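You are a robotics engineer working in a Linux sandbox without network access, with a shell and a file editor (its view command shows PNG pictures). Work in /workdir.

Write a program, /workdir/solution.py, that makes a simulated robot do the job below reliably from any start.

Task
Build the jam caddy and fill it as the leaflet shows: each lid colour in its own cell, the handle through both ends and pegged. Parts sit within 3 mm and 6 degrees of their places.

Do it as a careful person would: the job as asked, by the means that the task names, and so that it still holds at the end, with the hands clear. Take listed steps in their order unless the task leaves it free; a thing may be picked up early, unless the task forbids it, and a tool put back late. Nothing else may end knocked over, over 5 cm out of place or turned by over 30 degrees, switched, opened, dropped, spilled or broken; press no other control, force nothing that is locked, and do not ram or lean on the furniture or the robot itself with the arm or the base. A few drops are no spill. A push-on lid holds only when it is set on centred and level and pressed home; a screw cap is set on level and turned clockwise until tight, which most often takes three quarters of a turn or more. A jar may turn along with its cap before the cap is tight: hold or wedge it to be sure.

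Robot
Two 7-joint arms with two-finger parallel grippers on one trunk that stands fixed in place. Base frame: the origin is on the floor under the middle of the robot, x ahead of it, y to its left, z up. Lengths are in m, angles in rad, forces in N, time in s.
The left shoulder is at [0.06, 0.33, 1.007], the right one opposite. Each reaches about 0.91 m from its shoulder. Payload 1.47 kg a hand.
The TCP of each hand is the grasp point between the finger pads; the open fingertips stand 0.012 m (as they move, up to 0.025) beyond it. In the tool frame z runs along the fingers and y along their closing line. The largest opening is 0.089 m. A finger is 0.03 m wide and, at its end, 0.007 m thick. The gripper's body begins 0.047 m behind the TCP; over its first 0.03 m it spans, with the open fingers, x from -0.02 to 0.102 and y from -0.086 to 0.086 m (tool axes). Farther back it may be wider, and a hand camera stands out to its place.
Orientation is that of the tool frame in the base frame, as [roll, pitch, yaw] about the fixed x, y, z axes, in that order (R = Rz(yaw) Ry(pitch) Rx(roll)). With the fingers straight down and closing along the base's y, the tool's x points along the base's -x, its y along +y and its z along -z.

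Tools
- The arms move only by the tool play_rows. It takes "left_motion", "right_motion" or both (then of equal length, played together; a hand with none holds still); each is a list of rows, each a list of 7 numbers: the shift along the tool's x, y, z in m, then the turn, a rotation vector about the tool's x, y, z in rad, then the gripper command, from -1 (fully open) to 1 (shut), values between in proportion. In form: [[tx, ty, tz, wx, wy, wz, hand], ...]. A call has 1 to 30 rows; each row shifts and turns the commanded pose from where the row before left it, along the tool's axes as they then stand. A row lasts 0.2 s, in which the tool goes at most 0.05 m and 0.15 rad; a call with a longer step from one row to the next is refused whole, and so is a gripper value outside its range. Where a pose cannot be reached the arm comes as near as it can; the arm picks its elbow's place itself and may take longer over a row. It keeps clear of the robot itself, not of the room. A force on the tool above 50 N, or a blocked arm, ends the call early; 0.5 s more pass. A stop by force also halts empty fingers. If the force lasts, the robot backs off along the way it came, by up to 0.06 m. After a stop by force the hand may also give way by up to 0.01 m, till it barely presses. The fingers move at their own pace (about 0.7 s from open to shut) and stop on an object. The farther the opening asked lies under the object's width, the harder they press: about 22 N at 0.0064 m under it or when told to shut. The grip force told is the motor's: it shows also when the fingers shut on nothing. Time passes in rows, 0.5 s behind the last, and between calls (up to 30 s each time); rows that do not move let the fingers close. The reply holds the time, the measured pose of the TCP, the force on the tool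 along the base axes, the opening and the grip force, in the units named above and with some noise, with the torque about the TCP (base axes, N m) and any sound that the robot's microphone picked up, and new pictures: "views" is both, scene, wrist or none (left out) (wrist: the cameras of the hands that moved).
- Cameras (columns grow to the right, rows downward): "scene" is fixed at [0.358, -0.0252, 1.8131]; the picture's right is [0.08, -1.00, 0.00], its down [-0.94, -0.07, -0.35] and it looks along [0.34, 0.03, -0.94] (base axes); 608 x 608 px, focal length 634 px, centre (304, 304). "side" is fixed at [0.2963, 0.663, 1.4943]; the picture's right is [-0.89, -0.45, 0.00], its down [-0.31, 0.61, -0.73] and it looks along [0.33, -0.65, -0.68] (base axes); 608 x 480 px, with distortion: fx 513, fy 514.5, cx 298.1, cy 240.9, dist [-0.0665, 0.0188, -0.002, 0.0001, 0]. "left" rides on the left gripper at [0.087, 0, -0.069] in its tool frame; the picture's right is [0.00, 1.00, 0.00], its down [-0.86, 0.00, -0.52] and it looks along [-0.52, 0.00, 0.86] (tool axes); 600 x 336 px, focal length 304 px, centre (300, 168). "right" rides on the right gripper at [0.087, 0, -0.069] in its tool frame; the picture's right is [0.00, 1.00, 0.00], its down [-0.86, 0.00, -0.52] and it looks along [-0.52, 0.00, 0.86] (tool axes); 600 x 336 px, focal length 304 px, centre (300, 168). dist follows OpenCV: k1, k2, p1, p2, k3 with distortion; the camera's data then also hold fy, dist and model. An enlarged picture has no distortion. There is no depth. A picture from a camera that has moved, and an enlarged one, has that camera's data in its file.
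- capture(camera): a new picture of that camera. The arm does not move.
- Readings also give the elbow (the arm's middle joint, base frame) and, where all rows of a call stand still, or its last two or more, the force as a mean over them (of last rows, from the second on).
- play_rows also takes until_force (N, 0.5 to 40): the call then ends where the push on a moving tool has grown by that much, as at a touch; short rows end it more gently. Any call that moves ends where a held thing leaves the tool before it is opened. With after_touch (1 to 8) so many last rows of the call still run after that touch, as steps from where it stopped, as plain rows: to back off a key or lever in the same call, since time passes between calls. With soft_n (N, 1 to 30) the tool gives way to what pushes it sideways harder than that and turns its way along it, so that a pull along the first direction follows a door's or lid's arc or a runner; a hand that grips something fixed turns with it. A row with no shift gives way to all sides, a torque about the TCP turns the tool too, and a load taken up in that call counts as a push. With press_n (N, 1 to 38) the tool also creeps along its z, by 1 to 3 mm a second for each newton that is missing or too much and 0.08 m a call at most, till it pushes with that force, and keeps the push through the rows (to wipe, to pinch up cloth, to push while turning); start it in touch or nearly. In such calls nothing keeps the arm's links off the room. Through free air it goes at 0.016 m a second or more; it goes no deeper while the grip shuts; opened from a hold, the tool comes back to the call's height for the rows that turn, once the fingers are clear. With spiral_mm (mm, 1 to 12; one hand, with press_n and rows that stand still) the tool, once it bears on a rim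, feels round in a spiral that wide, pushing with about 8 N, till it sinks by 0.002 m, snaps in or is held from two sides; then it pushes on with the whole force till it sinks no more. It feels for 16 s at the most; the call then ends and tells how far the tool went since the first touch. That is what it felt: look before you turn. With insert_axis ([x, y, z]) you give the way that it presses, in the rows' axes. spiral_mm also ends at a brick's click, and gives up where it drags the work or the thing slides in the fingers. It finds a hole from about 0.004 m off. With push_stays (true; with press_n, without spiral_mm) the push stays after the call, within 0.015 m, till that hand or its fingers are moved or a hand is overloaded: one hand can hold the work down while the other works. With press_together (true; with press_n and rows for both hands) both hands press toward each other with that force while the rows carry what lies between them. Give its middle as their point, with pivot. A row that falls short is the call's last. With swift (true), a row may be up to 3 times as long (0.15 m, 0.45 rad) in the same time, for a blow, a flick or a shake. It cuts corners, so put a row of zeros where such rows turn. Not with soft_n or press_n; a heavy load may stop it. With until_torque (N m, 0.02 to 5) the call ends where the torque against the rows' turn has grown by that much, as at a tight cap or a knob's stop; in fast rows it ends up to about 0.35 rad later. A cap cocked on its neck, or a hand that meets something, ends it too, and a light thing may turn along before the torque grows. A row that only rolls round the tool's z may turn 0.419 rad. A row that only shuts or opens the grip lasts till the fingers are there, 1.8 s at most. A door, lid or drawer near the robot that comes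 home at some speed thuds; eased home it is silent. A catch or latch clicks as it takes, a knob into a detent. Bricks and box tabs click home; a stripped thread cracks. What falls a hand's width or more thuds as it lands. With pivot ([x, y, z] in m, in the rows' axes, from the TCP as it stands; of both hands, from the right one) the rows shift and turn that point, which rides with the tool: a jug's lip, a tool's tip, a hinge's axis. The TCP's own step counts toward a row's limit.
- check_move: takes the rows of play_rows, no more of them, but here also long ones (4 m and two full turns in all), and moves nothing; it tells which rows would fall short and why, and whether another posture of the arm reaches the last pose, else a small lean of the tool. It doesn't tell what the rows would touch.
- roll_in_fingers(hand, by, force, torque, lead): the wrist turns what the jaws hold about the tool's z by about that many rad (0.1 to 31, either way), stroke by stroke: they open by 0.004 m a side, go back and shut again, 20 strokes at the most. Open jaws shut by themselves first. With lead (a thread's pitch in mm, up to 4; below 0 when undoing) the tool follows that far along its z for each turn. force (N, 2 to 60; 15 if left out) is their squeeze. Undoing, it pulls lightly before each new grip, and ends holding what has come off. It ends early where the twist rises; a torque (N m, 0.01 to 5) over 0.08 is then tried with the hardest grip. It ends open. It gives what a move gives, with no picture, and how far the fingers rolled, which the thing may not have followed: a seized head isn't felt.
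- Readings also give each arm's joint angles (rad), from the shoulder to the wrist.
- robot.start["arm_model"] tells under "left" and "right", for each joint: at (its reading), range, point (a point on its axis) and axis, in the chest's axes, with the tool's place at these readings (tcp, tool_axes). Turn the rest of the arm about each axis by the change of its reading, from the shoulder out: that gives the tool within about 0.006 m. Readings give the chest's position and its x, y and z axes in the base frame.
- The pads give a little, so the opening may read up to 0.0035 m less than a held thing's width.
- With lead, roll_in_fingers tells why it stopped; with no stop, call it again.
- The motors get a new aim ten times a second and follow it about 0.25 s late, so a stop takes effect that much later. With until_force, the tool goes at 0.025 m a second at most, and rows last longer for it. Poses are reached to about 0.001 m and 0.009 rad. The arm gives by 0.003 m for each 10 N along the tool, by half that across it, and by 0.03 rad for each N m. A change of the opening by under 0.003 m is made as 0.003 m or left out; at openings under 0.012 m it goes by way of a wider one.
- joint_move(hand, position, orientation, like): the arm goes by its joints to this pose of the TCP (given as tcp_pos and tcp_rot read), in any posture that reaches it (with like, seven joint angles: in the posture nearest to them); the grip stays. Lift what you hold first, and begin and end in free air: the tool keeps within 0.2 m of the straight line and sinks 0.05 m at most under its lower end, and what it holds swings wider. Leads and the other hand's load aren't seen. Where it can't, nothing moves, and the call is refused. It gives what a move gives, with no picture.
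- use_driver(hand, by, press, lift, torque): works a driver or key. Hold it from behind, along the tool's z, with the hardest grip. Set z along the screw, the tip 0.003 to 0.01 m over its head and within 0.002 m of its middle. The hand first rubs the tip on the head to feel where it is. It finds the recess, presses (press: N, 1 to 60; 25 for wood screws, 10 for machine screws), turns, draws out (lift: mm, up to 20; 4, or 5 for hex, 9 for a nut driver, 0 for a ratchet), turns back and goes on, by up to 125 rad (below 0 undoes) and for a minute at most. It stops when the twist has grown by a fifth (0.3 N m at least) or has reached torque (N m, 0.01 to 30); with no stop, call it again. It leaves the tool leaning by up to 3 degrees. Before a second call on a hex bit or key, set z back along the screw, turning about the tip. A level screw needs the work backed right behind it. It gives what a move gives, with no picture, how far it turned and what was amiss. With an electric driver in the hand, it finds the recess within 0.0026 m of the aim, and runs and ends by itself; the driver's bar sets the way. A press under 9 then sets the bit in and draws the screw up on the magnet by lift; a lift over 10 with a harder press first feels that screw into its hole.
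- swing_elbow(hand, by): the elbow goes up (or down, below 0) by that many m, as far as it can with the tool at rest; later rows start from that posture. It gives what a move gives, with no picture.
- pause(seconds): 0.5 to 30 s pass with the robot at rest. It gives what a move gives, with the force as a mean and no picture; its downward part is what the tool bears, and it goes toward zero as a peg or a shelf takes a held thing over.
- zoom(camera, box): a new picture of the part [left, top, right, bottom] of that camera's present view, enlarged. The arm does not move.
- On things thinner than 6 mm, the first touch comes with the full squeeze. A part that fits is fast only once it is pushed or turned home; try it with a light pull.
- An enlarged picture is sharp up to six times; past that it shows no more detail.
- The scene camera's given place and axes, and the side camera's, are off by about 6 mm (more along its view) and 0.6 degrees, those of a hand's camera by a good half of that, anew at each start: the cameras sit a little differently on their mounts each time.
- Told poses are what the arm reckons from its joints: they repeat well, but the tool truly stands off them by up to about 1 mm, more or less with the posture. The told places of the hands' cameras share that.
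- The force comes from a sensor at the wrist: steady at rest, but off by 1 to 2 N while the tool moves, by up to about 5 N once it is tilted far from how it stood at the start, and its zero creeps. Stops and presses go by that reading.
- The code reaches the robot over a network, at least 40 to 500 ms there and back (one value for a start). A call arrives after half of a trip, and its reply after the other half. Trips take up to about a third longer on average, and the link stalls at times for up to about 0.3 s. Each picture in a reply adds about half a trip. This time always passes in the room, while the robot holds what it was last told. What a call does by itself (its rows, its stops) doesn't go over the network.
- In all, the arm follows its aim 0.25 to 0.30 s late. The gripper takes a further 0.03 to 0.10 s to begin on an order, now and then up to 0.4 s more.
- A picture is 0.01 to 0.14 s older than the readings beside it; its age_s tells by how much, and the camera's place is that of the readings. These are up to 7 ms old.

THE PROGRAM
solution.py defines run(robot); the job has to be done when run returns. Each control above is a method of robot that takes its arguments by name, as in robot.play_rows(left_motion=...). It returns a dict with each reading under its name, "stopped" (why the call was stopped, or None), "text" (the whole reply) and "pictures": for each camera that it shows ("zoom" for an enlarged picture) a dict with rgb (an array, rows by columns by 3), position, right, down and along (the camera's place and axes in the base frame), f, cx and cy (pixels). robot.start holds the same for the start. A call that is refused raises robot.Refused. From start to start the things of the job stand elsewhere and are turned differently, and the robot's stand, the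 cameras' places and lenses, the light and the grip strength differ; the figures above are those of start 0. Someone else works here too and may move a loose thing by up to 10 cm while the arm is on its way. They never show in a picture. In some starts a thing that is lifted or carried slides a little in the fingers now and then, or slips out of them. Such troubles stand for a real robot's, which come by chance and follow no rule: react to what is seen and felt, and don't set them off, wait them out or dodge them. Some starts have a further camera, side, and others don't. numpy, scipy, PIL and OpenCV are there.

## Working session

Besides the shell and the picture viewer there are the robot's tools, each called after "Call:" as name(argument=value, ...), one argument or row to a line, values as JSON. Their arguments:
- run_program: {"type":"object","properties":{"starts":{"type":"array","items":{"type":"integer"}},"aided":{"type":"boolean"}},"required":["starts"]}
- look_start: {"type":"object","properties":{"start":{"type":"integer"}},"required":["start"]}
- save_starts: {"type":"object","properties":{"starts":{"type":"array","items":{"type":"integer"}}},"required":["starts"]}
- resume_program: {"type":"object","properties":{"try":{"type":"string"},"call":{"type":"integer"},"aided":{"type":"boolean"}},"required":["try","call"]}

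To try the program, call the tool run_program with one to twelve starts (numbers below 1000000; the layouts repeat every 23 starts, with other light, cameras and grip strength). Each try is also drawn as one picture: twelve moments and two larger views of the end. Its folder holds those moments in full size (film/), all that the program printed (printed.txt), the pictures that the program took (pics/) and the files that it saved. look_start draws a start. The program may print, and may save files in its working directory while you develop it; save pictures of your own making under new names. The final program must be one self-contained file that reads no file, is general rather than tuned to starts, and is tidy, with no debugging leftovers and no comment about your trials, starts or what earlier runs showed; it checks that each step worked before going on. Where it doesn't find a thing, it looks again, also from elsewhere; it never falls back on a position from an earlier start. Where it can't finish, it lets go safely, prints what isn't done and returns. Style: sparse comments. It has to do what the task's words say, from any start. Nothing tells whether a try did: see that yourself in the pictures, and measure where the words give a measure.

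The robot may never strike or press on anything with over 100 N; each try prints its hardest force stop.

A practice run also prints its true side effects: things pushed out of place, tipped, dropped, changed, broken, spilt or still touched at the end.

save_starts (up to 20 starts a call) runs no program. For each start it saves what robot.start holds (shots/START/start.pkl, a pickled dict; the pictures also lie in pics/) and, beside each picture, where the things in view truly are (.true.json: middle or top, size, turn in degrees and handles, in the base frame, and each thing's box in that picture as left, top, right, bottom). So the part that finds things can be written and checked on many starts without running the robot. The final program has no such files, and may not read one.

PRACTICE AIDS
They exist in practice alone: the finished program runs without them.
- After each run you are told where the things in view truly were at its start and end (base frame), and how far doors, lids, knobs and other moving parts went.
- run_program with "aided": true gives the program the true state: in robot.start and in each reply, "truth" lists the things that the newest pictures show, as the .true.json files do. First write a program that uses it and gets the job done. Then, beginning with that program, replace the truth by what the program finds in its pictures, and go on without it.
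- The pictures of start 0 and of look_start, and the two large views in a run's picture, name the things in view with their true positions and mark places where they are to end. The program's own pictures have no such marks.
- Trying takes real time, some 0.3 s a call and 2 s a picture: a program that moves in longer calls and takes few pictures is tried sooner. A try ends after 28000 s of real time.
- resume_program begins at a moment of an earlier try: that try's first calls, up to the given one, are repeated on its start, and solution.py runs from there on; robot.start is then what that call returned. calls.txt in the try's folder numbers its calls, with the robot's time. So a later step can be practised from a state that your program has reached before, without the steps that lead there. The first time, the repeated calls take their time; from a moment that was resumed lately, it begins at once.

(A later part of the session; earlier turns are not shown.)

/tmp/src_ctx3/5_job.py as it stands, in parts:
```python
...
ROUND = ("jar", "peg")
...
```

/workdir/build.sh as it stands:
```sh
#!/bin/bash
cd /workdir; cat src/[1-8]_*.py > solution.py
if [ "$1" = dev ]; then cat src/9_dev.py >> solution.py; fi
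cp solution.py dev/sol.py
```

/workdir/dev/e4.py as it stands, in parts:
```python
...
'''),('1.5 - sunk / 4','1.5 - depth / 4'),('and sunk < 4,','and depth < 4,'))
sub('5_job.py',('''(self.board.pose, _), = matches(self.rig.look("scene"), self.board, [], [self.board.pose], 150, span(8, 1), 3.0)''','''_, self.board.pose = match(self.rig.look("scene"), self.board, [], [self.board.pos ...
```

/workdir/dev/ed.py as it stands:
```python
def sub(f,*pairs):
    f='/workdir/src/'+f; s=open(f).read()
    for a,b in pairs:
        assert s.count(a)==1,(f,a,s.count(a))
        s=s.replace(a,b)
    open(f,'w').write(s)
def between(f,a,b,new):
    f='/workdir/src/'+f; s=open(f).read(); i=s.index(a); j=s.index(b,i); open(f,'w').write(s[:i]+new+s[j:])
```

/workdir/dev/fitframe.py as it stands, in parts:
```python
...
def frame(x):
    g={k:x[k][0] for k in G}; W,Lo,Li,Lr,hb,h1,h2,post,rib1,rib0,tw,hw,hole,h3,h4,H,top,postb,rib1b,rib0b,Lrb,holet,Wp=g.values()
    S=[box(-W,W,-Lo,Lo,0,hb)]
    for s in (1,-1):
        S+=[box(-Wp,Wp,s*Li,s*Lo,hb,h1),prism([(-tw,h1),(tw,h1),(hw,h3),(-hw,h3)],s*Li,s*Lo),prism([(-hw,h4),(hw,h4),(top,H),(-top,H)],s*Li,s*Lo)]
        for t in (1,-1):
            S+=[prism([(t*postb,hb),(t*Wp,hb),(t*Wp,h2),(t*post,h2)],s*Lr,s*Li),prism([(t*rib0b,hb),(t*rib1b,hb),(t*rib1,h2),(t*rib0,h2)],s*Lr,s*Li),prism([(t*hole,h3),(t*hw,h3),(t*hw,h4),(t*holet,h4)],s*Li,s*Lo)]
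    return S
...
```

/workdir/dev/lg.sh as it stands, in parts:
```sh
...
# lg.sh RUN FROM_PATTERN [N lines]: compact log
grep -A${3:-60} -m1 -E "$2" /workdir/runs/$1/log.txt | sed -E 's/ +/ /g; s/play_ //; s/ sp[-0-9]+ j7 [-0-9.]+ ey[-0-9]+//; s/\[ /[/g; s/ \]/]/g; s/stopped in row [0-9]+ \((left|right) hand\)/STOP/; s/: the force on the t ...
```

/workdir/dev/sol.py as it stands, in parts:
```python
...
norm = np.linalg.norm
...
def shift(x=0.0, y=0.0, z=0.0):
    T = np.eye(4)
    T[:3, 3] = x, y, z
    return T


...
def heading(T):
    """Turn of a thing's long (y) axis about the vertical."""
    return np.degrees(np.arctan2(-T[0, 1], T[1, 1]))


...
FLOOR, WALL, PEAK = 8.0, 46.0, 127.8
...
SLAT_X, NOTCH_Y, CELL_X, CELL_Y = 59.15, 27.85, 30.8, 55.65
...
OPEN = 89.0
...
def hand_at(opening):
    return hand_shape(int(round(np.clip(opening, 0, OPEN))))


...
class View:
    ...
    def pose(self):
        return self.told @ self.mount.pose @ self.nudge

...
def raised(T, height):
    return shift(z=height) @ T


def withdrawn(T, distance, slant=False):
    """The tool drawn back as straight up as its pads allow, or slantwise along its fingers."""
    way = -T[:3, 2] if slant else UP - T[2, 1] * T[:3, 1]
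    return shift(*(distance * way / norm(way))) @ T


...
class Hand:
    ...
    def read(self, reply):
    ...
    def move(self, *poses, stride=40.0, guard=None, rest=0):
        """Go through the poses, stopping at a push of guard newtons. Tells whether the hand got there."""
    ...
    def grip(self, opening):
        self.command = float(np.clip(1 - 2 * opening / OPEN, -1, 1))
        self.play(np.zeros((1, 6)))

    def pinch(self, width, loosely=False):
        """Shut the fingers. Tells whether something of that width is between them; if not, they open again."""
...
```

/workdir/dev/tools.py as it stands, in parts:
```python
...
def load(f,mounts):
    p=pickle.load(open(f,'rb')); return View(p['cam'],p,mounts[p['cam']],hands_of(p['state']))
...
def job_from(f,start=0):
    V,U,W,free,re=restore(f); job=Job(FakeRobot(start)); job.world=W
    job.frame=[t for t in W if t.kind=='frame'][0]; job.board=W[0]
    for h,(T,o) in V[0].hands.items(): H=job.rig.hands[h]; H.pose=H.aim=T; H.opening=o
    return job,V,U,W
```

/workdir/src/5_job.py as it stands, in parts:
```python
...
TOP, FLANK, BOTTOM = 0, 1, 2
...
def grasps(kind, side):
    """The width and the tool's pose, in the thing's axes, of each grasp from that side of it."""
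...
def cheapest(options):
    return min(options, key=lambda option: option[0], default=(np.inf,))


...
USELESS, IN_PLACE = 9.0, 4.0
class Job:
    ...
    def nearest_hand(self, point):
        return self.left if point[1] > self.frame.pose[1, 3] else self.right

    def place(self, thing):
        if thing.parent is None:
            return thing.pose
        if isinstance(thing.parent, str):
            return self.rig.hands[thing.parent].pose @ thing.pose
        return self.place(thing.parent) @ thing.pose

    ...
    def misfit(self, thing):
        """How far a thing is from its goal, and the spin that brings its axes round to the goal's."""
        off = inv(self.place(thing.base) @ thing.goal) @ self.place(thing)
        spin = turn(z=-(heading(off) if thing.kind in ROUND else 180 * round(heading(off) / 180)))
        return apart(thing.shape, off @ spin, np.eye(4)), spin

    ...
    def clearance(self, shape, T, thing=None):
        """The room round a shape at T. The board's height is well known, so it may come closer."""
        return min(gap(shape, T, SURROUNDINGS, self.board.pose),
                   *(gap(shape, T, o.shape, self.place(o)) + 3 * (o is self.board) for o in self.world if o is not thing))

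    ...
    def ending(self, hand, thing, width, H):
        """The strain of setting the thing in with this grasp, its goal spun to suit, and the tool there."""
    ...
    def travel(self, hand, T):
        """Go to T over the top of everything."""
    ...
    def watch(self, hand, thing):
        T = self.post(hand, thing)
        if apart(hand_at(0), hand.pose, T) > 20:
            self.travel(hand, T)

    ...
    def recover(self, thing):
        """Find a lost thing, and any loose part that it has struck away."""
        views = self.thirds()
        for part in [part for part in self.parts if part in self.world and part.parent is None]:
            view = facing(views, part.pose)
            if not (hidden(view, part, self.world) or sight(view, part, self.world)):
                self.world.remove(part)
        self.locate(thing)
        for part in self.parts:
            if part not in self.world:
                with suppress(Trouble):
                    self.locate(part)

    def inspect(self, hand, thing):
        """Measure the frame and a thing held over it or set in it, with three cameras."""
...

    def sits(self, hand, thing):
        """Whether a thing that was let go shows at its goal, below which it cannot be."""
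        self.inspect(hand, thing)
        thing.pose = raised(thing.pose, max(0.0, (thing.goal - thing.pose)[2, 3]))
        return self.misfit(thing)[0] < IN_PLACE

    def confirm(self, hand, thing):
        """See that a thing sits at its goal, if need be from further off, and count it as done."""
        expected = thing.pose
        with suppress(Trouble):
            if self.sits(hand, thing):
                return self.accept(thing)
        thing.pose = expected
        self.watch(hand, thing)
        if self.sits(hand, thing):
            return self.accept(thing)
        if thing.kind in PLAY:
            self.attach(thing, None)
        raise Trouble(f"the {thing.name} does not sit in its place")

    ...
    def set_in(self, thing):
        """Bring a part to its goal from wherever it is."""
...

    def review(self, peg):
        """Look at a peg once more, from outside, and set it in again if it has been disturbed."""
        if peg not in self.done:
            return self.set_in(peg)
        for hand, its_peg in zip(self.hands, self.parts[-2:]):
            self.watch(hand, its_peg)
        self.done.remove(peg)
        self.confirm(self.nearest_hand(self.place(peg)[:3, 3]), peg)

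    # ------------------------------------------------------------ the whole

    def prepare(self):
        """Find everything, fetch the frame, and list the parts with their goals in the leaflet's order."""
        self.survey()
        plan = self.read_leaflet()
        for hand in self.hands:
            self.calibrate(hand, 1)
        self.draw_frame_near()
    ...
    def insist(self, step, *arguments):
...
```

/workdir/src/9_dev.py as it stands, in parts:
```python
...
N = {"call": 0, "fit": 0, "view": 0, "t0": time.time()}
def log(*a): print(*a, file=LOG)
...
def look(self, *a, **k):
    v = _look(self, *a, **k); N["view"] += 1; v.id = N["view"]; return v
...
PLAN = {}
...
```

```bash
cd /workdir && f() { sed -E 's/ +/ /g; s/play_ //; s/ sp[-0-9]+ j7 [-0-9.]+ ey[-0-9]+//; s/\[ /[/g; s/ \]/]/g; s/stopped in row [0-9]+ \((left|right) hand\)/STOP/; s/: the force on the tool changed.*//; s/frame [0-9.]+\/[0-9.]+ d\[[^]]*\]//; s/ nudge.*//' | cut -c1-170; }; grep -n -E "TROUBLE|^set_in (peg|handle)|^review|^thread" runs/030_start131/log.txt | cut -c1-90; n=$(grep -n -m1 "TROUBLE" runs/030_start131/log.txt | cut -d: -f1); sed -n "$((n-52)),$((n+1))p" runs/030_start131/log.txt | f | grep -v -E "^ fit[0-9]+ *$"
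```

```text
597:set_in handle [call 485, 2118s]
598:thread handle [call 485, 2118s]
708:set_in peg [call 579, 2694s]
756:TROUBLE the peg does not sit in its place
771:set_in peg [call 630, 2899s]
791:TROUBLE the handle has shifted
802:set_in peg [call 654, 2986s]
803:thread handle [call 654, 2986s]
850:set_in peg [call 694, 3157s]
890:review peg [call 724, 3283s]
895:review peg [call 728, 3298s]
 #576 r (599.1,-66.8,908.0 h-89.33 t170.3) w88.8 F[-0.25 -0.15 0.06] 
 fit85  handle 0.97/562.939696961967 d[-0.16 0.01 -0.13 -0.09 0.19 0.03]
 => handle (0.0,-0.5,100.7 h-0.07 t1.0) misfit 0.7
set_in peg [call 579, 2694s]
choose peg [call 579, 2694s]
 -> left 14.0 (573.3,231.0,784.1 h106.00 t165.0) slant False held [3.38 -0. 54.8 -119.27 119.27 -15.7]
 #580 r (581.8,17.4,977.7 h90.09 t157.5) w88.8 F[-0.7 -0.1 0.2] 
 #581 r (581.2,20.9,980.3 h83.75 t156.4) w88.8 F[-0.2 -0.2 0.2] 
 #582 l (569.2,227.4,915.5 h118.67 t166.8) w88.8 F[0. 0.7 0.5] 
 #583 l (573.5,231.2,859.1 h106.42 t164.7) w88.8 F[0.4 1. 1.] 
 sight173 peg r30 True 0.96 0.98 (578.5,213.2,732.0 h1.00 t0.0) moved 1.1
 #585 l (573.2,230.9,859.1 h106.42 t164.7) w30.4 F[0.18 0.83 0.57] 
 #586 l (573.2,229.8,818.3 h106.42 t164.7) w30.4 F[0.1 0.5 0.5] 
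 sight174 peg r0 True 0.98 0.98 (578.5,213.5,732.1 h0.60 t0.0) moved 0.4
 #588 l (573.2,230.3,783.5 h106.42 t164.7) w30.4 F[0. 0.9 0.5] 6 
 #589 l (573.1,230.2,783.8 h106.42 t164.7) w14.0 F[0.06 0.64 0.71] 
 #590 l (573.4,229.5,809.2 h106.42 t164.7) w14.0 F[0.1 0.7 0.4] 12 
 #591 l (573.1,229.9,858.6 h106.42 t164.7) w14.0 F[0.3 0.5 0.4] 
seat left peg [call 591, 2751s]
 #592 l (585.0,162.1,936.0 h150.43 t165.5) w14.0 F[0.1 0.8 0.7] 
 settle peg 0.75 0.99 d[0.04 0.57 2.83 2.7 0.02 0.]
 fit87  handle 0.93/455.6970562748477 d[0.02 -0.06 0.13 0.13 0.07 -0.04] peg 0.75/110.68216772838707 d[0.01 0.18 0.04 0.31 0. 0.]
 #596 l (583.5,161.3,929.3 h150.72 t162.3) w14.0 F[0.2 0.8 0.2] 
 #597 l (583.2,161.8,909.3 h150.75 t162.3) w14.0 F[0.3 0.6 0.7] 5 
line_up left peg [call 597, 2775s]
 fit89  handle 0.95/429.59852813742384 d[-0.07 -0.05 0.12 0.06 0.2 -0.06] peg 0.65/116.68216772838707 d[0.01 0.09 -0.01 0.13 -0.16 -0.]
 #601 l (584.1,160.5,909.8 h150.08 t164.6) w14.0 F[0.1 0.9 0.7] 5 
 #602 l (584.1,160.9,909.8 h150.07 t164.5) w14.0 F[0.1 0.6 0.5] 5 
 lined [-0.43 0.23 1.23 0.01 0.31 -0.18]
ease left [call 602, 2791s]
 #603 l (584.4,162.0,910.0 h150.07 t164.5) w14.0 F[0.06 0.66 0.5] 
 #604 l (584.2,161.1,893.9 h150.07 t164.5) w14.0 F[0.16 0.78 0.53] 3 
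 #605 l (584.3,161.1,891.8 h150.08 t164.6) w14.0 F[0.2 0.69 0.52] 3 
 eased True
centre_handle left handle [call 605, 2806s]
 #606 l (584.7,162.3,891.8 h150.07 t164.5) w14.0 F[0.1 0.6 0.5] 4 
 #607 l (583.7,162.4,884.1 h150.08 t164.6) w14.0 F[0. 0.7 0.6] 3 
release left handle [call 607, 2814s]
 #608 l (584.8,162.2,884.3 h150.07 t164.5) w22.4 F[0.07 0.72 0.73] 
 #609 l (584.5,162.5,934.6 h150.07 t164.5) w22.4 F[0.4 0.8 0.5] 
 #610 l (584.5,162.3,934.6 h150.07 t164.5) w88.8 F[-0.01 0.88 0.63] 
 settle peg 0.97 0.96 d[5.96 4.02 0.26 0.11 -0.22 0.]
 fit91  handle 0.95/431.84852813742384 d[-0.05 0.07 0.21 0.03 0.3 -0.03] peg 0.97/69.0 d[-0.14 0.2 -0.28 0.02 -0.09 -0.]
 #614 l (581.8,286.5,981.1 h-83.09 t156.1) w88.8 F[0.1 0.7 0.8] 
 settle handle 0.93 0.89 d[-0.01 -1.78 0.08 -0.04 1.13 0.15]
 settle peg 0.90 0.98 d[7.69 5.22 -0.15 -0.28 -0.44 -0.03]
 fit93  handle 0.92/467.59852813742384 d[0.01 0.06 0.07 0.03 0. -0.05] peg 0.90/115.68216772838707 d[0.03 -0.02 -0.06 -0.2 -0.18 -0.04]
TROUBLE the peg does not sit in its place
clear_hands [call 617, 2850s]
```

```bash
cd /workdir && cat dev/pegv.py; f() { sed -E 's/ +/ /g; s/play_ //; s/ sp[-0-9]+ j7 [-0-9.]+ ey[-0-9]+//; s/\[ /[/g; s/ \]/]/g; s/stopped in row [0-9]+ \((left|right) hand\)/STOP/; s/: the force on the tool changed.*//; s/frame [0-9.]+\/[0-9.]+ d\[[^]]*\]//; s/ nudge.*//' | cut -c1-170; }; sed -n "768,792p" runs/030_start131/log.txt | f | grep -v -E "^ fit[0-9]+ *$"; grep "^#60[5-9] \|^#610 " runs/030_start131/texts.txt | grep -o -i -E "(sound|heard)[^.]*" | head -3; python dev/pegv.py 030_start131 fit089 fit091 fit093 && echo ok
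```

```text
from tools import *
run=sys.argv[1]; ims=[]; S=330
for n in sys.argv[2:]:
    V,U,W,free,re=restore(f'/workdir/runs/{run}/fit{int(n):03d}.pkl')
    print(n,[(t.name,round(a,2),round(b)) for t,(a,b) in fit(V,U,W,free,re).items()])
    peg=[t for t in U if t.kind=='peg'][0]; fr=[t for t in U if t.kind=='frame'][0]
    for t in U: 
        if t is not fr: T=inv(fr.pose)@V[0].place(t); print('   ',t.name,T[:3,3].round(1),round(tilt(T),1))
    for v in V:
        c,d=v.project(apply(v.place(peg),(0,0,18))); z=S/(75*v.f/d)
        M=np.array([[z,0,S/2-z*c[0]],[0,z,S/2-z*c[1]]])
        im=cv2.warpAffine(v.rgb,M,(S,S),flags=cv2.INTER_CUBIC)
        for t in U:
            k,X,uv,nn,sc,w=v.edges(t,W)
            if len(k)==0: continue
            off,cc=v.nearest_edge(uv,nn,np.maximum(.7*sc,1.5))
            for a,o,q,s in zip(uv*z+M[:,2],off,cc,sc):
                cv2.circle(im,(int(a[0]*16),int(a[1]*16)),16,(0,255,0) if abs(o/s)<max(.4,.6/s) and q>.05 else (255,0,255),-1,cv2.LINE_AA,4)
        cv2.putText(im,n+v.camera[0],(3,15),0,.55,(255,255,0),2); ims.append(im)
mosaic(ims,3 if len(ims)<10 else 6 if len(ims)>12 else 3)
 #628 joint l (400.4,150.0,850.8 h89.99 t179.8) w88.8 F[0. 1. 0.6] 
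 #629 l (400.5,150.0,850.5 h89.99 t179.8) w88.8 F[0.08 0.89 0.61] 
check_frame [call 629, 2897s]
set_in peg [call 630, 2899s]
choose peg [call 630, 2899s]
 -> left 14.0 (595.6,177.1,878.6 h104.98 t165.6) slant False held [3.38 -0. 54.8 -119.27 119.27 -15.7]
 #631 r (575.9,13.8,978.6 h89.93 t157.3) w88.8 F[-0.2 -0.4 0.1] 
 #632 r (581.9,20.3,981.5 h83.23 t156.5) w88.8 F[-0.2 -0.5 -0.1] 
 #633 l (596.6,177.2,954.0 h104.78 t165.6) w88.8 F[0.2 0.5 0.1] 
 sight188 peg r30 True 0.93 0.98 (599.1,160.1,826.2 h59.98 t1.0) moved 1.0
 #635 l (596.2,177.2,953.8 h104.78 t165.6) w30.0 F[0.07 0.87 0.51] 
 #636 l (595.2,177.2,913.7 h104.78 t165.6) w30.0 F[0. 1. 0.8] 
 sight189 peg r0 True 0.98 0.98 (598.9,159.7,826.0 h59.97 t1.1) moved 0.6
 #638 l (594.5,177.2,878.0 h104.78 t165.6) w30.0 F[0.2 0.8 0.4] 6 
 #639 l (594.5,176.4,878.6 h104.78 t165.6) w13.6 F[0.16 1.13 0.62] 
 #640 l (594.3,177.4,902.8 h104.78 t165.6) w13.6 F[0.1 1. 0.1] 12 
 #641 l (594.0,177.4,953.4 h104.78 t165.6) w13.6 F[0.1 1. 0.4] 
seat left peg [call 641, 2940s]
 #642 l (585.0,160.0,935.8 h149.94 t166.0) w13.6 F[0.2 0.8 0.5] 
 settle handle 0.65 0.89 d[0.67 8.22 2.26 -0.05 -0.42 0.09]
 settle peg 0.76 0.98 d[0.12 -0.56 1.11 0.96 0.02 -0.]
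 fit95  handle 0.91/474.9470562748477 d[-0.19 0.13 -0.34 -0.16 -0.35 0.01] peg 0.78/118.68216772838707 d[0.23 -0.23 0.42 0.11 0.03 -0.]
TROUBLE the handle has shifted
clear_hands [call 645, 2952s]Traceback (most recent call last):
  File "/workdir/dev/pegv.py", line 4, in <module>
    V,U,W,free,re=restore(f'/workdir/runs/{run}/fit{int(n):03d}.pkl')
                                                    ~~~^^^
ValueError: invalid literal for int() with base 10: 'fit089'
```

```bash
cd /workdir/dev && python pegv.py 030_start131 89 91 93 && echo ok
```

```text
 fit1 frame 0.87/627.5 d[ 0.08 -0.01 -0.03  0.    0.    0.04] handle 0.95/429.59852813742384 d[-0.07 -0.05  0.12  0.06  0.2  -0.06] peg 0.65/116.68216772838707 d[ 0.01  0.09 -0.01  0.13 -0.16 -0.  ] nudge 0.14 1.14 0.54
89 [('frame', np.float64(0.87), 628), ('handle', np.float64(0.95), 430), ('peg', np.float64(0.65), 117)]
    handle [ 0.1 -0.6 99.7] 0.5
    peg [  0.9 101.4 129.6] 1.7
 fit2 frame 0.91/658.5 d[ 0.07 -0.01 -0.02 -0.    0.    0.  ] handle 0.95/431.84852813742384 d[-0.05  0.07  0.21  0.03  0.3  -0.03] peg 0.97/69.0 d[-0.14  0.2  -0.28  0.02 -0.09 -0.  ] nudge 0.17 0.69 0.48
91 [('frame', np.float64(0.91), 658), ('handle', np.float64(0.95), 432), ('peg', np.float64(0.97), 69)]
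    handle [-0.3 -0.3 99.7] 0.4
    peg [ -1.3 108.9  94.1] 0.6
 fit3 frame 0.90/962.0 d[-0.03  0.03 -0.08 -0.    0.   -0.01] handle 0.92/467.59852813742384 d[ 0.01  0.06  0.07  0.03  0.   -0.05] peg 0.90/115.68216772838707 d[ 0.03 -0.02 -0.06 -0.2  -0.18 -0.04] nudge 0.18 1.07 0.60
93 [('frame', np.float64(0.9), 962), ('handle', np.float64(0.92), 468), ('peg', np.float64(0.9), 116)]
    handle [-0.3 -2.  99.9] 1.5
    peg [ -1.5 109.3  94.1] 0.9
ok
```

View /tmp/v.png

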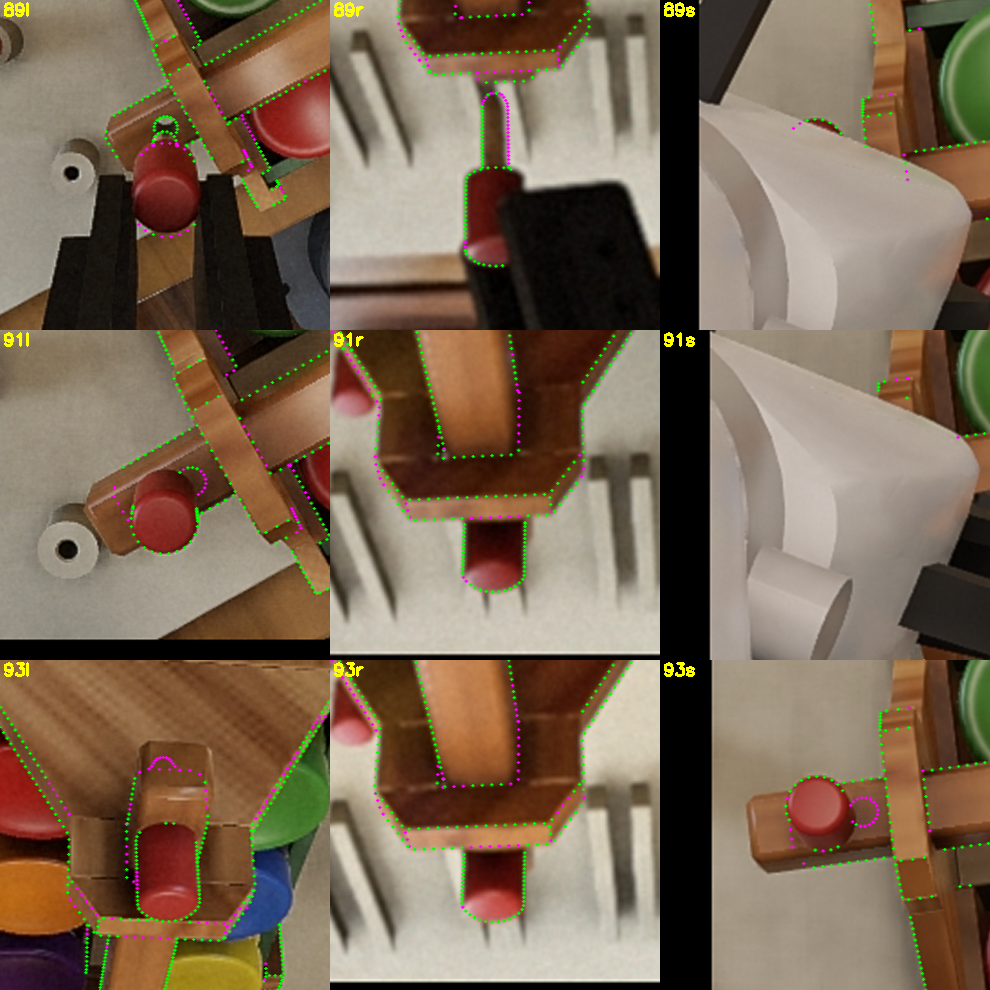

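```bash
cd /workdir && cat > /tmp/e.py <<'E'
import sys; sys.path.insert(0,'/workdir/dev')
from ed import *
between('5_job.py','    def sits(self, hand, thing):','    def confirm(','''    def centre_jar(self, hand, jar):
        """Slide a jar that has been knocked aside to the middle of its cell."""
        cost, _, T = cheapest(self.ending(hand, jar, *choice) for choice in grasps("jar", TOP))
        if cost < USELESS + 5:
            self.travel(hand, raised(T, 50))
            hand.grip(53)
            if hand.move(shift(*(self.place(jar) - self.frame.pose @ jar.goal)[:2, 3]) @ T, guard=6) and hand.pinch(45):
                hand.move(T, guard=3)
                hand.grip(53)
                jar.pose = jar.goal
            hand.move(withdrawn(hand.aim, 50), stride=15)
            hand.grip(OPEN)

    def sits(self, hand, thing):
        """Whether a thing that was let go shows at its goal, below which it cannot be."""
        self.inspect(hand, thing)
        if thing.kind == "jar" and norm((thing.pose - thing.goal)[:2, 3]) > 2.3 and self.misfit(thing)[0] < 7:
            self.centre_jar(hand, thing)
            self.inspect(hand, thing)
        thing.pose = raised(thing.pose, max(0.0, (thing.goal - thing.pose)[2, 3]))
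        return self.misfit(thing)[0] < IN_PLACE

''')
between('5_job.py','    def review(self, peg):','    # ------------------------------------------------------------ the whole','''    def review(self, thing):
        """Look at a jar or a peg once more, from outside, and set it right if it has been disturbed."""
        if thing not in self.done:
            return self.set_in(thing)
        for hand, peg in zip(self.hands, self.parts[-2:]):
            self.watch(hand, peg if thing.kind == "peg" else thing)
        self.done.remove(thing)
        self.confirm(self.left if thing is self.parts[-1] else self.right, thing)

''')
sub('5_job.py',('''            for part in self.parts:
                self.insist(self.set_in, part)
            for peg in self.parts[-2:]:
                self.insist(self.review, peg)
''','''            for kind, group in itertools.groupby(self.parts, lambda part: part.kind):
                for step, part in itertools.product((self.set_in, self.review)[:1 + (kind in ROUND)], group):
                    self.insist(step, part)
'''))
E
grep -n "^BOTH\|^ROUND\|^PEG_Y\|PEG_Y =" src/*.py; sed -n 95,99p src/9_dev.py; sed -n 137,244p src/9_dev.py
```

```text
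src/1_geometry.py:170:NOTCH_Z, HOLE_Z, PEG_Y = 17.0, 108.7, 102.0
src/1_geometry.py:172:BOTH = (1, -1)
src/1_geometry.py:209:ROUND = ("jar", "peg")
def insist(self, step, *a):
    try: return _insist(self, step, *a)
    except Exception:
        log(traceback.format_exc()[-900:]); dump("end", [self.rig.look(c) for c in ("scene", "left", "right")], self.world); raise
Job.insist = insist
def insist2(self, step, *a):
    if a and PLAN:
        i = self.parts.index(a[0])
        if i in PLAN.get("skip", []) or (a[0].base is not self.frame and a[0].base not in self.done): return log("SKIP", a[0].name)
        try: return _insist2(self, step, *a)
        except Exception as e:
            log("GAVEUP", a[0].name, e)
            try: self.finish()
            except Exception as e: log("finish failed", e)
    else: return _insist2(self, step, *a)
Job.insist = insist2
_run = Job.run
def run2(self):
    if os.path.exists("/workdir/dev/prepare_only"):
        try: self.insist(self.prepare)
        except Exception as e: print("FAILED", e); log(traceback.format_exc()[-900:])
        return
    return _run(self)
Job.run = run2
_find = Job.find_parts
def find2(self):
    r = _find(self)
    T = N.get("truth0") or []; T = T.get("things", T) if isinstance(T, dict) else T
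    log("PARTS board", p4(self.board.pose), "frame", p4(self.frame.pose), [(t["name"], t.get("centre")) for t in T if "caddy" in t["name"] or "frame" in t["name"]][:1], " ".join(f"{t.name[:3]}({t.pose[0,3]-self.board.pose[0,3]:.0f},{t.pose[1,3]-self.board.pose[1,3]:.0f})" for t in r))
    return r
Job.find_parts = find2
_review = Job.review
def review2(self, peg):
    _review(self, peg)
    if peg is self.parts[-1] and PLAN.get("again", 0) > 0:
        PLAN["again"] -= 1
        for p in self.parts[-2:]:
            T = N.get("truth") or []; T = T.get("things", T) if isinstance(T, dict) else T
            log("AGAIN", [(t["name"], t.get("centre")) for t in T if t["name"][:3] in ("peg", "han", "cad")])
            self.done.remove(p); self.attach(p, None)
            def again(p):
                if p in self.world and p.parent is None and self.misfit(p)[0] < IN_PLACE: 
                    hand = self.take(p); self.park(hand)
                self.set_in(p)
            self.insist(again, p)
        for p in self.parts[-2:]: self.insist(self.review, p)
Job.review = review2

# ---- the frame is moved without the job knowing
_insist3 = Job.insist
def insist3(self, step, *a):
    if a and str(self.parts.index(a[0])) in PLAN.get("shove", {}):
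        dx, dy, da = PLAN["shove"].pop(str(self.parts.index(a[0])))
        frame, hand = self.frame, self.left
        believed = frame.pose
        self.park(self.right)
        H = shift(0, 89.3, PEAK) @ tool(180, 30)
        if self.approach(hand, frame, 7.9, frame.pose @ H, play=37):
            end = shift(dx, dy) @ frame.pose @ turn(z=da)
            hand.move(end @ inv(frame.pose) @ hand.aim, stride=8)
            hand.grip(30); hand.move(raised(hand.aim, 70)); hand.grip(OPEN); self.park(hand)
            log("SHOVED to", p4(end))
        frame.pose = believed
    return _insist3(self, step, *a)
Job.insist = insist3

# ---- resume from a saved world (dev/resume.json: {start: [run dir, pickle]})
def _views(d, rig):
    out = []
    for s in d["views"]:
        T = s["told"]; m = rig.mounts[s["camera"]]
        p = dict(rgb=cv2.imdecode(s["rgb"], 1), position=T[:3, 3] / 1000, right=T[:3, 0], down=T[:3, 1], along=T[:3, 2], f=s["f"], cx=s["centre"][0] + .5, cy=s["centre"][1] + .5)
        out.append(View(s["camera"], p, m, s["hands"], s["cream"]))
    return out
def revive(self, run, name):
    d = pickle.load(open(f"{run}/{name}.pkl", "rb"))
    self.earlier = _views(pickle.load(open(f"{run}/search_handle.pkl", "rb")), self.rig)
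    last = [f for f in sorted(glob.glob(f"{run}/fit*.pkl"))][5]
    for s in pickle.load(open(last, "rb"))["views"]: self.rig.mounts[s["camera"]].pose = s["mount"]
    W = [Thing(k, p, c, HOLDERS[h[0]] if h else None, par) for k, p, c, par, h in d["world"]]
    for t in W:
        if isinstance(t.parent, int): t.parent = W[t.parent]
    lost = W[d["used"][0]]
    self.board, self.frame = W[0], [t for t in W if t.kind == "frame"][0]
    self.world = [t for t in W if t is not lost]; parts = []
    def add(name, base, goal):
        c = [t for t in W if t.name == name and t not in parts]
        t = min(c, key=lambda t: (norm((t.pose - goal)[:3, 3]) if t.parent and norm((t.pose - goal)[:3, 3]) < 10 else 5000 if t.parent else 20 if t is lost else t.pose[0, 3]))
        t.base, t.goal, t.home = base, goal, self.frame.pose[:3, 3] + (0, -300 if t.kind in ("jar", "handle") else 300, 0)
        parts.append(t)
        if t.parent: self.done.append(t)
        return t
    for side in BOTH: add("slat", self.frame, shift(side * SLAT_X, 0, FLOOR))
    spine = add("long divider", self.frame, shift(z=FLOOR))
    for side in BOTH: add("short divider", spine, shift(y=-side * NOTCH_Y) @ turn(z=90))
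    for (row, column), colour in zip(itertools.product(range(2), range(3)), "purple orange red yellow blue green".split()):
        add(f"{colour} jar", self.frame, shift((2 * row - 1) * CELL_X, (column - 1) * CELL_Y, FLOOR))
    bar = add("handle", self.frame, shift(z=HOLE_Z - 8))
    for side in BOTH: add("peg", bar, shift(0, side * PEG_Y, 16 - PEG_SHAFT))
    self.parts = parts; PLAN["skip"] = [i for i, t in enumerate(parts) if t in self.done] + PLAN.get("skip", [])
    log("REVIVED", lost.name, PLAN)
    for h in self.hands: h.command = float(np.clip(1 - 2 * h.opening / OPEN, -1, 1))
    self.clear_hands(); self.check_frame()
_init2 = Job.__init__
def init2(self, robot):
    if "arm_model" in robot.start and "scene" in robot.start.get("pictures", {}) and robot.start.get("clock", 0) < 5: return _init2(self, robot)
    R = json.load(open("/workdir/dev/resume.json")); n = min(R, key=lambda k: abs(R[k][2] - robot.start["clock"]))
    run, name, _, skip = R[n]; start = pickle.load(open(f"/workdir/shots/{run.split('start')[-1]}/start.pkl", "rb"))
    class Robot:
        def __getattr__(s, k): return start | {k: v for k, v in robot.start.items() if k != "pictures"} if k == "start" else getattr(robot, k)
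    _init2(self, Robot()); PLAN.clear(); PLAN["skip"] = skip
    self.prepare = lambda: revive(self, run, name)
Job.__init__ = init2
```

```bash
cd /workdir && python - <<'E'
s=open('/tmp/e.py').read()
s=s.replace("self.confirm(self.left if thing is self.parts[-1] else self.right, thing)","self.confirm(self.nearest_hand(self.place(thing)[:3, 3]), thing)")
s=s.replace('''            for kind, group in itertools.groupby(self.parts, lambda part: part.kind):
                for step, part in itertools.product((self.set_in, self.review)[:1 + (kind in ROUND)], group):
                    self.insist(step, part)
''','''            for part in self.parts:
                self.insist(self.set_in, part)
                alike = [other for other in self.parts if other.kind == part.kind]
                if part.kind in ROUND and part is alike[-1]:
                    for other in alike:
                        self.insist(self.review, other)
''')
exec(s)
E
sed -n 103,128p src/9_dev.py; cat dev/mkdrops.py; cat dev/tools.py | head -60
```

```text
import os, json, glob
PLAN = {}
_init = Job.__init__
def init(self, robot):
    _init(self, robot); N["job"] = self; N["truth0"] = robot.start.get("truth")
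    if os.path.exists("/workdir/dev/drops.json") and not sys.modules.get("tools"):
        D = json.load(open("/workdir/dev/drops.json")); key = np.round(robot.start["left_tcp_pos"], 3)
        n = min(D["keys"], key=lambda k: norm(np.array(D["keys"][k]) - np.r_[robot.start["left_tcp_pos"], robot.start["right_tcp_pos"]]))
        PLAN.update(D["plans"].get(n, {})); log("PLAN", n, PLAN)
    if os.path.exists("/workdir/dev/options.json") and not sys.modules.get("tools"):
        PLAN.update(json.load(open("/workdir/dev/options.json"))); log("OPTIONS", PLAN)
Job.__init__ = init
_play = Hand.play
def play(self, steps, guard=None):
    job = N["job"]; t = self.load
    i = str(job.parts.index(t)) if t in job.parts else None
    if i in PLAN.get("drop", {}) and not guard and np.abs(steps).max() > 0:
        left = PLAN["drop"][i]
        if left >= len(steps): PLAN["drop"][i] = left - len(steps)
        else:
            del PLAN["drop"][i]; wide = float(np.clip(1 - 2 * (self.opening + 10) / OPEN, -1, 1))
            rows = [[*map(float, s[:3] / 1000), *map(float, np.radians(s[3:])), self.command if k < left else wide] for k, s in enumerate(list(steps[:left + 2]) + [np.zeros(6)])]
            self.rig.call("play_rows", **{f"{self.side}_motion": rows[-30:]}); self.command = wide
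            self.aim, self.load = self.pose, None
            log("DROP", t.name, p4(job.place(t))); raise Trouble(f"the {t.name} has slipped from the fingers")
    return _play(self, steps, guard)
"""mkdrops.py 'start:part@row,part@row/skip,skip' ...   parts: 0,1 slats 2 long 3,4 short 5-10 jars 11 handle 12,13 pegs"""
import sys,json,pickle,glob,os
keys={}
for f in glob.glob('/workdir/shots/*/start.pkl'):
    s=pickle.load(open(f,'rb')); keys[f.split('/')[-2]]=list(s['left_tcp_pos'])+list(s['right_tcp_pos'])
plans={}
for a in sys.argv[1:]:
    n,r=a.split(':'); d,_,sk=r.partition('/')
    skip=[]
    for x in filter(None,sk.split(',')):
        lo,_,hi=x.partition('-'); skip+=range(int(lo),int(hi or lo)+1)
    plans[n]=dict(drop={x.split('@')[0]:int(x.split('@')[1]) for x in d.split(',') if '@' in x},skip=skip,shove={x.split('>')[0]:[float(v) for v in x.split('>')[1].split('_')] for x in d.split(',') if '>' in x})
json.dump(dict(keys=keys,plans=plans),open('/workdir/dev/drops.json','w'))
print(len(keys),len({tuple(v) for v in keys.values()}))
import sys,pickle; sys.path.insert(0,'/workdir/dev')
from sol import *
np.set_printoptions(precision=2,suppress=True,linewidth=170)
def hands_of(st):
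    out={}
    for h in ('left','right'):
        T=shift(*np.array(st[h+'_tcp_pos'])*1000); T[:3,:3]=Rotation.from_euler('xyz',st[h+'_tcp_rot']).as_matrix()
        out[h]=(T,st[h+'_width']*1000)
    return out
def load(f,mounts):
    p=pickle.load(open(f,'rb')); return View(p['cam'],p,mounts[p['cam']],hands_of(p['state']))
def overlay(v,used,world,hand=False):
    im=v.rgb.copy()
    if hand:
        for s,T in v.hand_shapes():
            for o in v.outlines(s,T): cv2.polylines(im,[o.astype(np.int32)],True,(0,255,255),1)
    for t in used:
        k,X,uv,n,sc,w=v.edges(t,world)
        if len(k)==0: continue
        off,c=v.nearest_edge(uv,n,np.maximum(.7*sc,1.5))
        for a,o,cc,s in zip(uv,off,c,sc):
            cv2.circle(im,(int(a[0]*16),int(a[1]*16)),10,(0,255,0) if abs(o/s)<max(.4,.6/s) and cc>.05 else (255,0,255),-1,cv2.LINE_AA,4)
    return im
def mosaic(ims,cols,out='/tmp/v.png'):
    h=max(i.shape[0] for i in ims); w=max(i.shape[1] for i in ims)
    ims=[cv2.copyMakeBorder(i,0,h-i.shape[0],0,w-i.shape[1],0) for i in ims]
    while len(ims)%cols: ims.append(ims[0]*0)
    cv2.imwrite(out,np.vstack([np.hstack(ims[i:i+cols]) for i in range(0,len(ims),cols)])[...,::-1])
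def restore(f):
    d=pickle.load(open(f,'rb')); mounts={}; views=[]
    for s in d['views']:
        m=mounts.setdefault(s['camera'],Mount()); m.pose=s['mount']; T=s['told']
        p=dict(rgb=cv2.imdecode(s['rgb'],1),position=T[:3,3]/1000,right=T[:3,0],down=T[:3,1],along=T[:3,2],f=s['f'],cx=s['centre'][0]+.5,cy=s['centre'][1]+.5)
        v=View(s['camera'],p,m,s['hands'],s['cream']); v.nudge=s['nudge']; views.append(v)
    W=[Thing(k,p,c,HOLDERS[h[0]] if h else None,par) for k,p,c,par,h in d['world']]
    for t in W:
        if isinstance(t.parent,int): t.parent=W[t.parent]
    used=[W[i] for i in d.get('used',[])]
    free={(W[k] if a=='thing' else views[k] if a=='view' else mounts[k]):s for (a,k),s in d.get('free',[])}
    return views,used,W,free,d.get('reaches')
class FakeRobot:
    def __init__(s,n): s.start=pickle.load(open(f'/workdir/shots/{n}/start.pkl','rb'))
def job_from(f,start=0):
    V,U,W,free,re=restore(f); job=Job(FakeRobot(start)); job.world=W
    job.frame=[t for t in W if t.kind=='frame'][0]; job.board=W[0]
    for h,(T,o) in V[0].hands.items(): H=job.rig.hands[h]; H.pose=H.aim=T; H.opening=o
    return job,V,U,W
```

```bash
cd /workdir && cat >> src/9_dev.py <<'E'

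# ---- options {"jars": 1}: odd starts drop a late jar over the caddy, even ones leave the jars off centre
_seat, _centre, _set_in4 = Job.seat, Job.centre_jar, Job.set_in
def seat4(self, hand, thing, goal):
    key = int(abs(self.rig.robot.start["left_tcp_pos"][1]) * 1e4); i = self.parts.index(thing)
    if PLAN.get("jars") and key % 2 and i in (7 + key // 2 % 4, 10) and not PLAN.get(f"dropped{i}"):
        PLAN[f"dropped{i}"] = 1; look = self.inspect
        def once(*a):
            look(*a); PLAN.setdefault("drop", {})[str(i)] = 0; del self.inspect
        self.inspect = once
    _seat(self, hand, thing, goal)
    if PLAN.get("jars") and not key % 2 and thing.kind == "jar":
        a = (key + 2 * i) % 4; hand.step((2 * (1 - 2 * (a % 2)), 2 * (1 - 2 * (a // 2)), 1), stride=2, guard=3); N["lazy"] = True
def centre4(self, hand, jar):
    log("CENTRE", jar.name, (jar.pose - jar.goal)[:3, 3], "lazy" * N.get("lazy", False))
    if not N.get("lazy"): _centre(self, hand, jar)
def set_in4(self, thing):
    try: return _set_in4(self, thing)
    finally: N["lazy"] = False
Job.seat, Job.centre_jar, Job.set_in = seat4, centre4, set_in4
E
./build.sh dev && cat > dev/t83.py <<'E'
from tools import *
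import time,glob
for run in ('030_start129','030_start131','030_start132'):
    f=[f for f in sorted(glob.glob(f'/workdir/runs/{run}/fit*.pkl')) if sum(w[0]=='jar' and isinstance(w[3],int) for w in pickle.load(open(f,'rb'))['world'])==6][0]
    job,V,U,W=job_from(f)
    for j in [t for t in W if t.kind=='jar']:
        j.base=job.frame; j.goal=shift(np.sign(j.pose[0,3])*CELL_X,round(j.pose[1,3]/CELL_Y)*CELL_Y,FLOOR)
        out=[]
        for h in job.hands:
            t=time.time(); c,_,T=cheapest(job.ending(h,j,*g) for g in grasps('jar',TOP)); out.append(f"{h.side[0]} {c:.1f} h{heading(T):.0f} cl{job.clearance(hand_at(53),T,j):.1f}")
        print(run[-3:],j.name,j.goal[:2,3],out,round(time.time()-t,1))
E
cd dev && python t83.py
```

```text
129 red jar [-30.8   55.65] ['l 2.6 h-120 cl2.4', 'r 1.3 h-105 cl3.2'] 1.4
129 orange jar [-30.8   0. ] ['l 0.3 h105 cl4.2', 'r 0.6 h-105 cl3.8'] 1.6
129 yellow jar [ 30.8  -55.65] ['l 6.7 h120 cl0.9', 'r 3.7 h75 cl3.2'] 1.4
129 blue jar [30.8  0. ] ['l 6.2 h75 cl3.0', 'r 2.0 h-75 cl2.7'] 1.4
129 purple jar [-30.8  -55.65] ['l 0.6 h105 cl3.8', 'r 1.0 h105 cl3.8'] 1.4
129 green jar [30.8  55.65] ['l 8.4 h120 cl1.5', 'r 2.2 h-75 cl2.6'] 1.2
131 red jar [-30.8   55.65] ['l 1.0 h-104 cl4.0', 'r 0.4 h-104 cl4.0'] 1.3
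131 orange jar [-30.8   0. ] ['l 0.4 h106 cl3.9', 'r 0.3 h-104 cl4.1'] 1.4
131 yellow jar [ 30.8  -55.65] ['l 0.4 h76 cl4.0', 'r 2.9 h-119 cl2.3'] 1.3
131 green jar [30.8  55.65] ['l 5.1 h-74 cl2.5', 'r 3.0 h-74 cl2.5'] 0.5
131 blue jar [30.8  0. ] ['l 3.0 h76 cl2.2', 'r 3.0 h-74 cl2.2'] 1.2
131 purple jar [-30.8  -55.65] ['l 0.0 h106 cl4.8', 'r 0.9 h121 cl3.5'] 1.3
132 red jar [-30.8   55.65] ['l 1.5 h-105 cl4.0', 'r 0.4 h-105 cl4.0'] 1.4
132 orange jar [-30.8   0. ] ['l 0.4 h105 cl4.0', 'r 0.3 h-105 cl4.1'] 1.6
132 yellow jar [ 30.8  -55.65] ['l 1.0 h75 cl4.1', 'r 2.6 h75 cl4.1'] 1.4
132 green jar [30.8  55.65] ['l 5.9 h120 cl1.1', 'r 2.5 h-60 cl2.5'] 1.4
132 blue jar [30.8  0. ] ['l 0.9 h75 cl3.5', 'r 0.7 h-75 cl3.6'] 1.5
132 purple jar [-30.8  -55.65] ['l 0.7 h105 cl3.6', 'r 1.3 h105 cl3.6'] 1.3
```

```bash
cd /workdir && python - <<'E'
import sys; sys.path.insert(0,'dev')
from ed import *
sub('5_job.py',("self.confirm(self.nearest_hand(self.place(thing)[:3, 3]), thing)",'self.confirm(self.right if thing.kind == "jar" else self.nearest_hand(self.place(thing)[:3, 3]), thing)'))
E
echo '{"jars": 1, "skip": [11,12,13]}' > dev/options.json; ./build.sh dev; python -c "import ast;ast.parse(open('solution.py').read())"
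```

```text
(no output)
```

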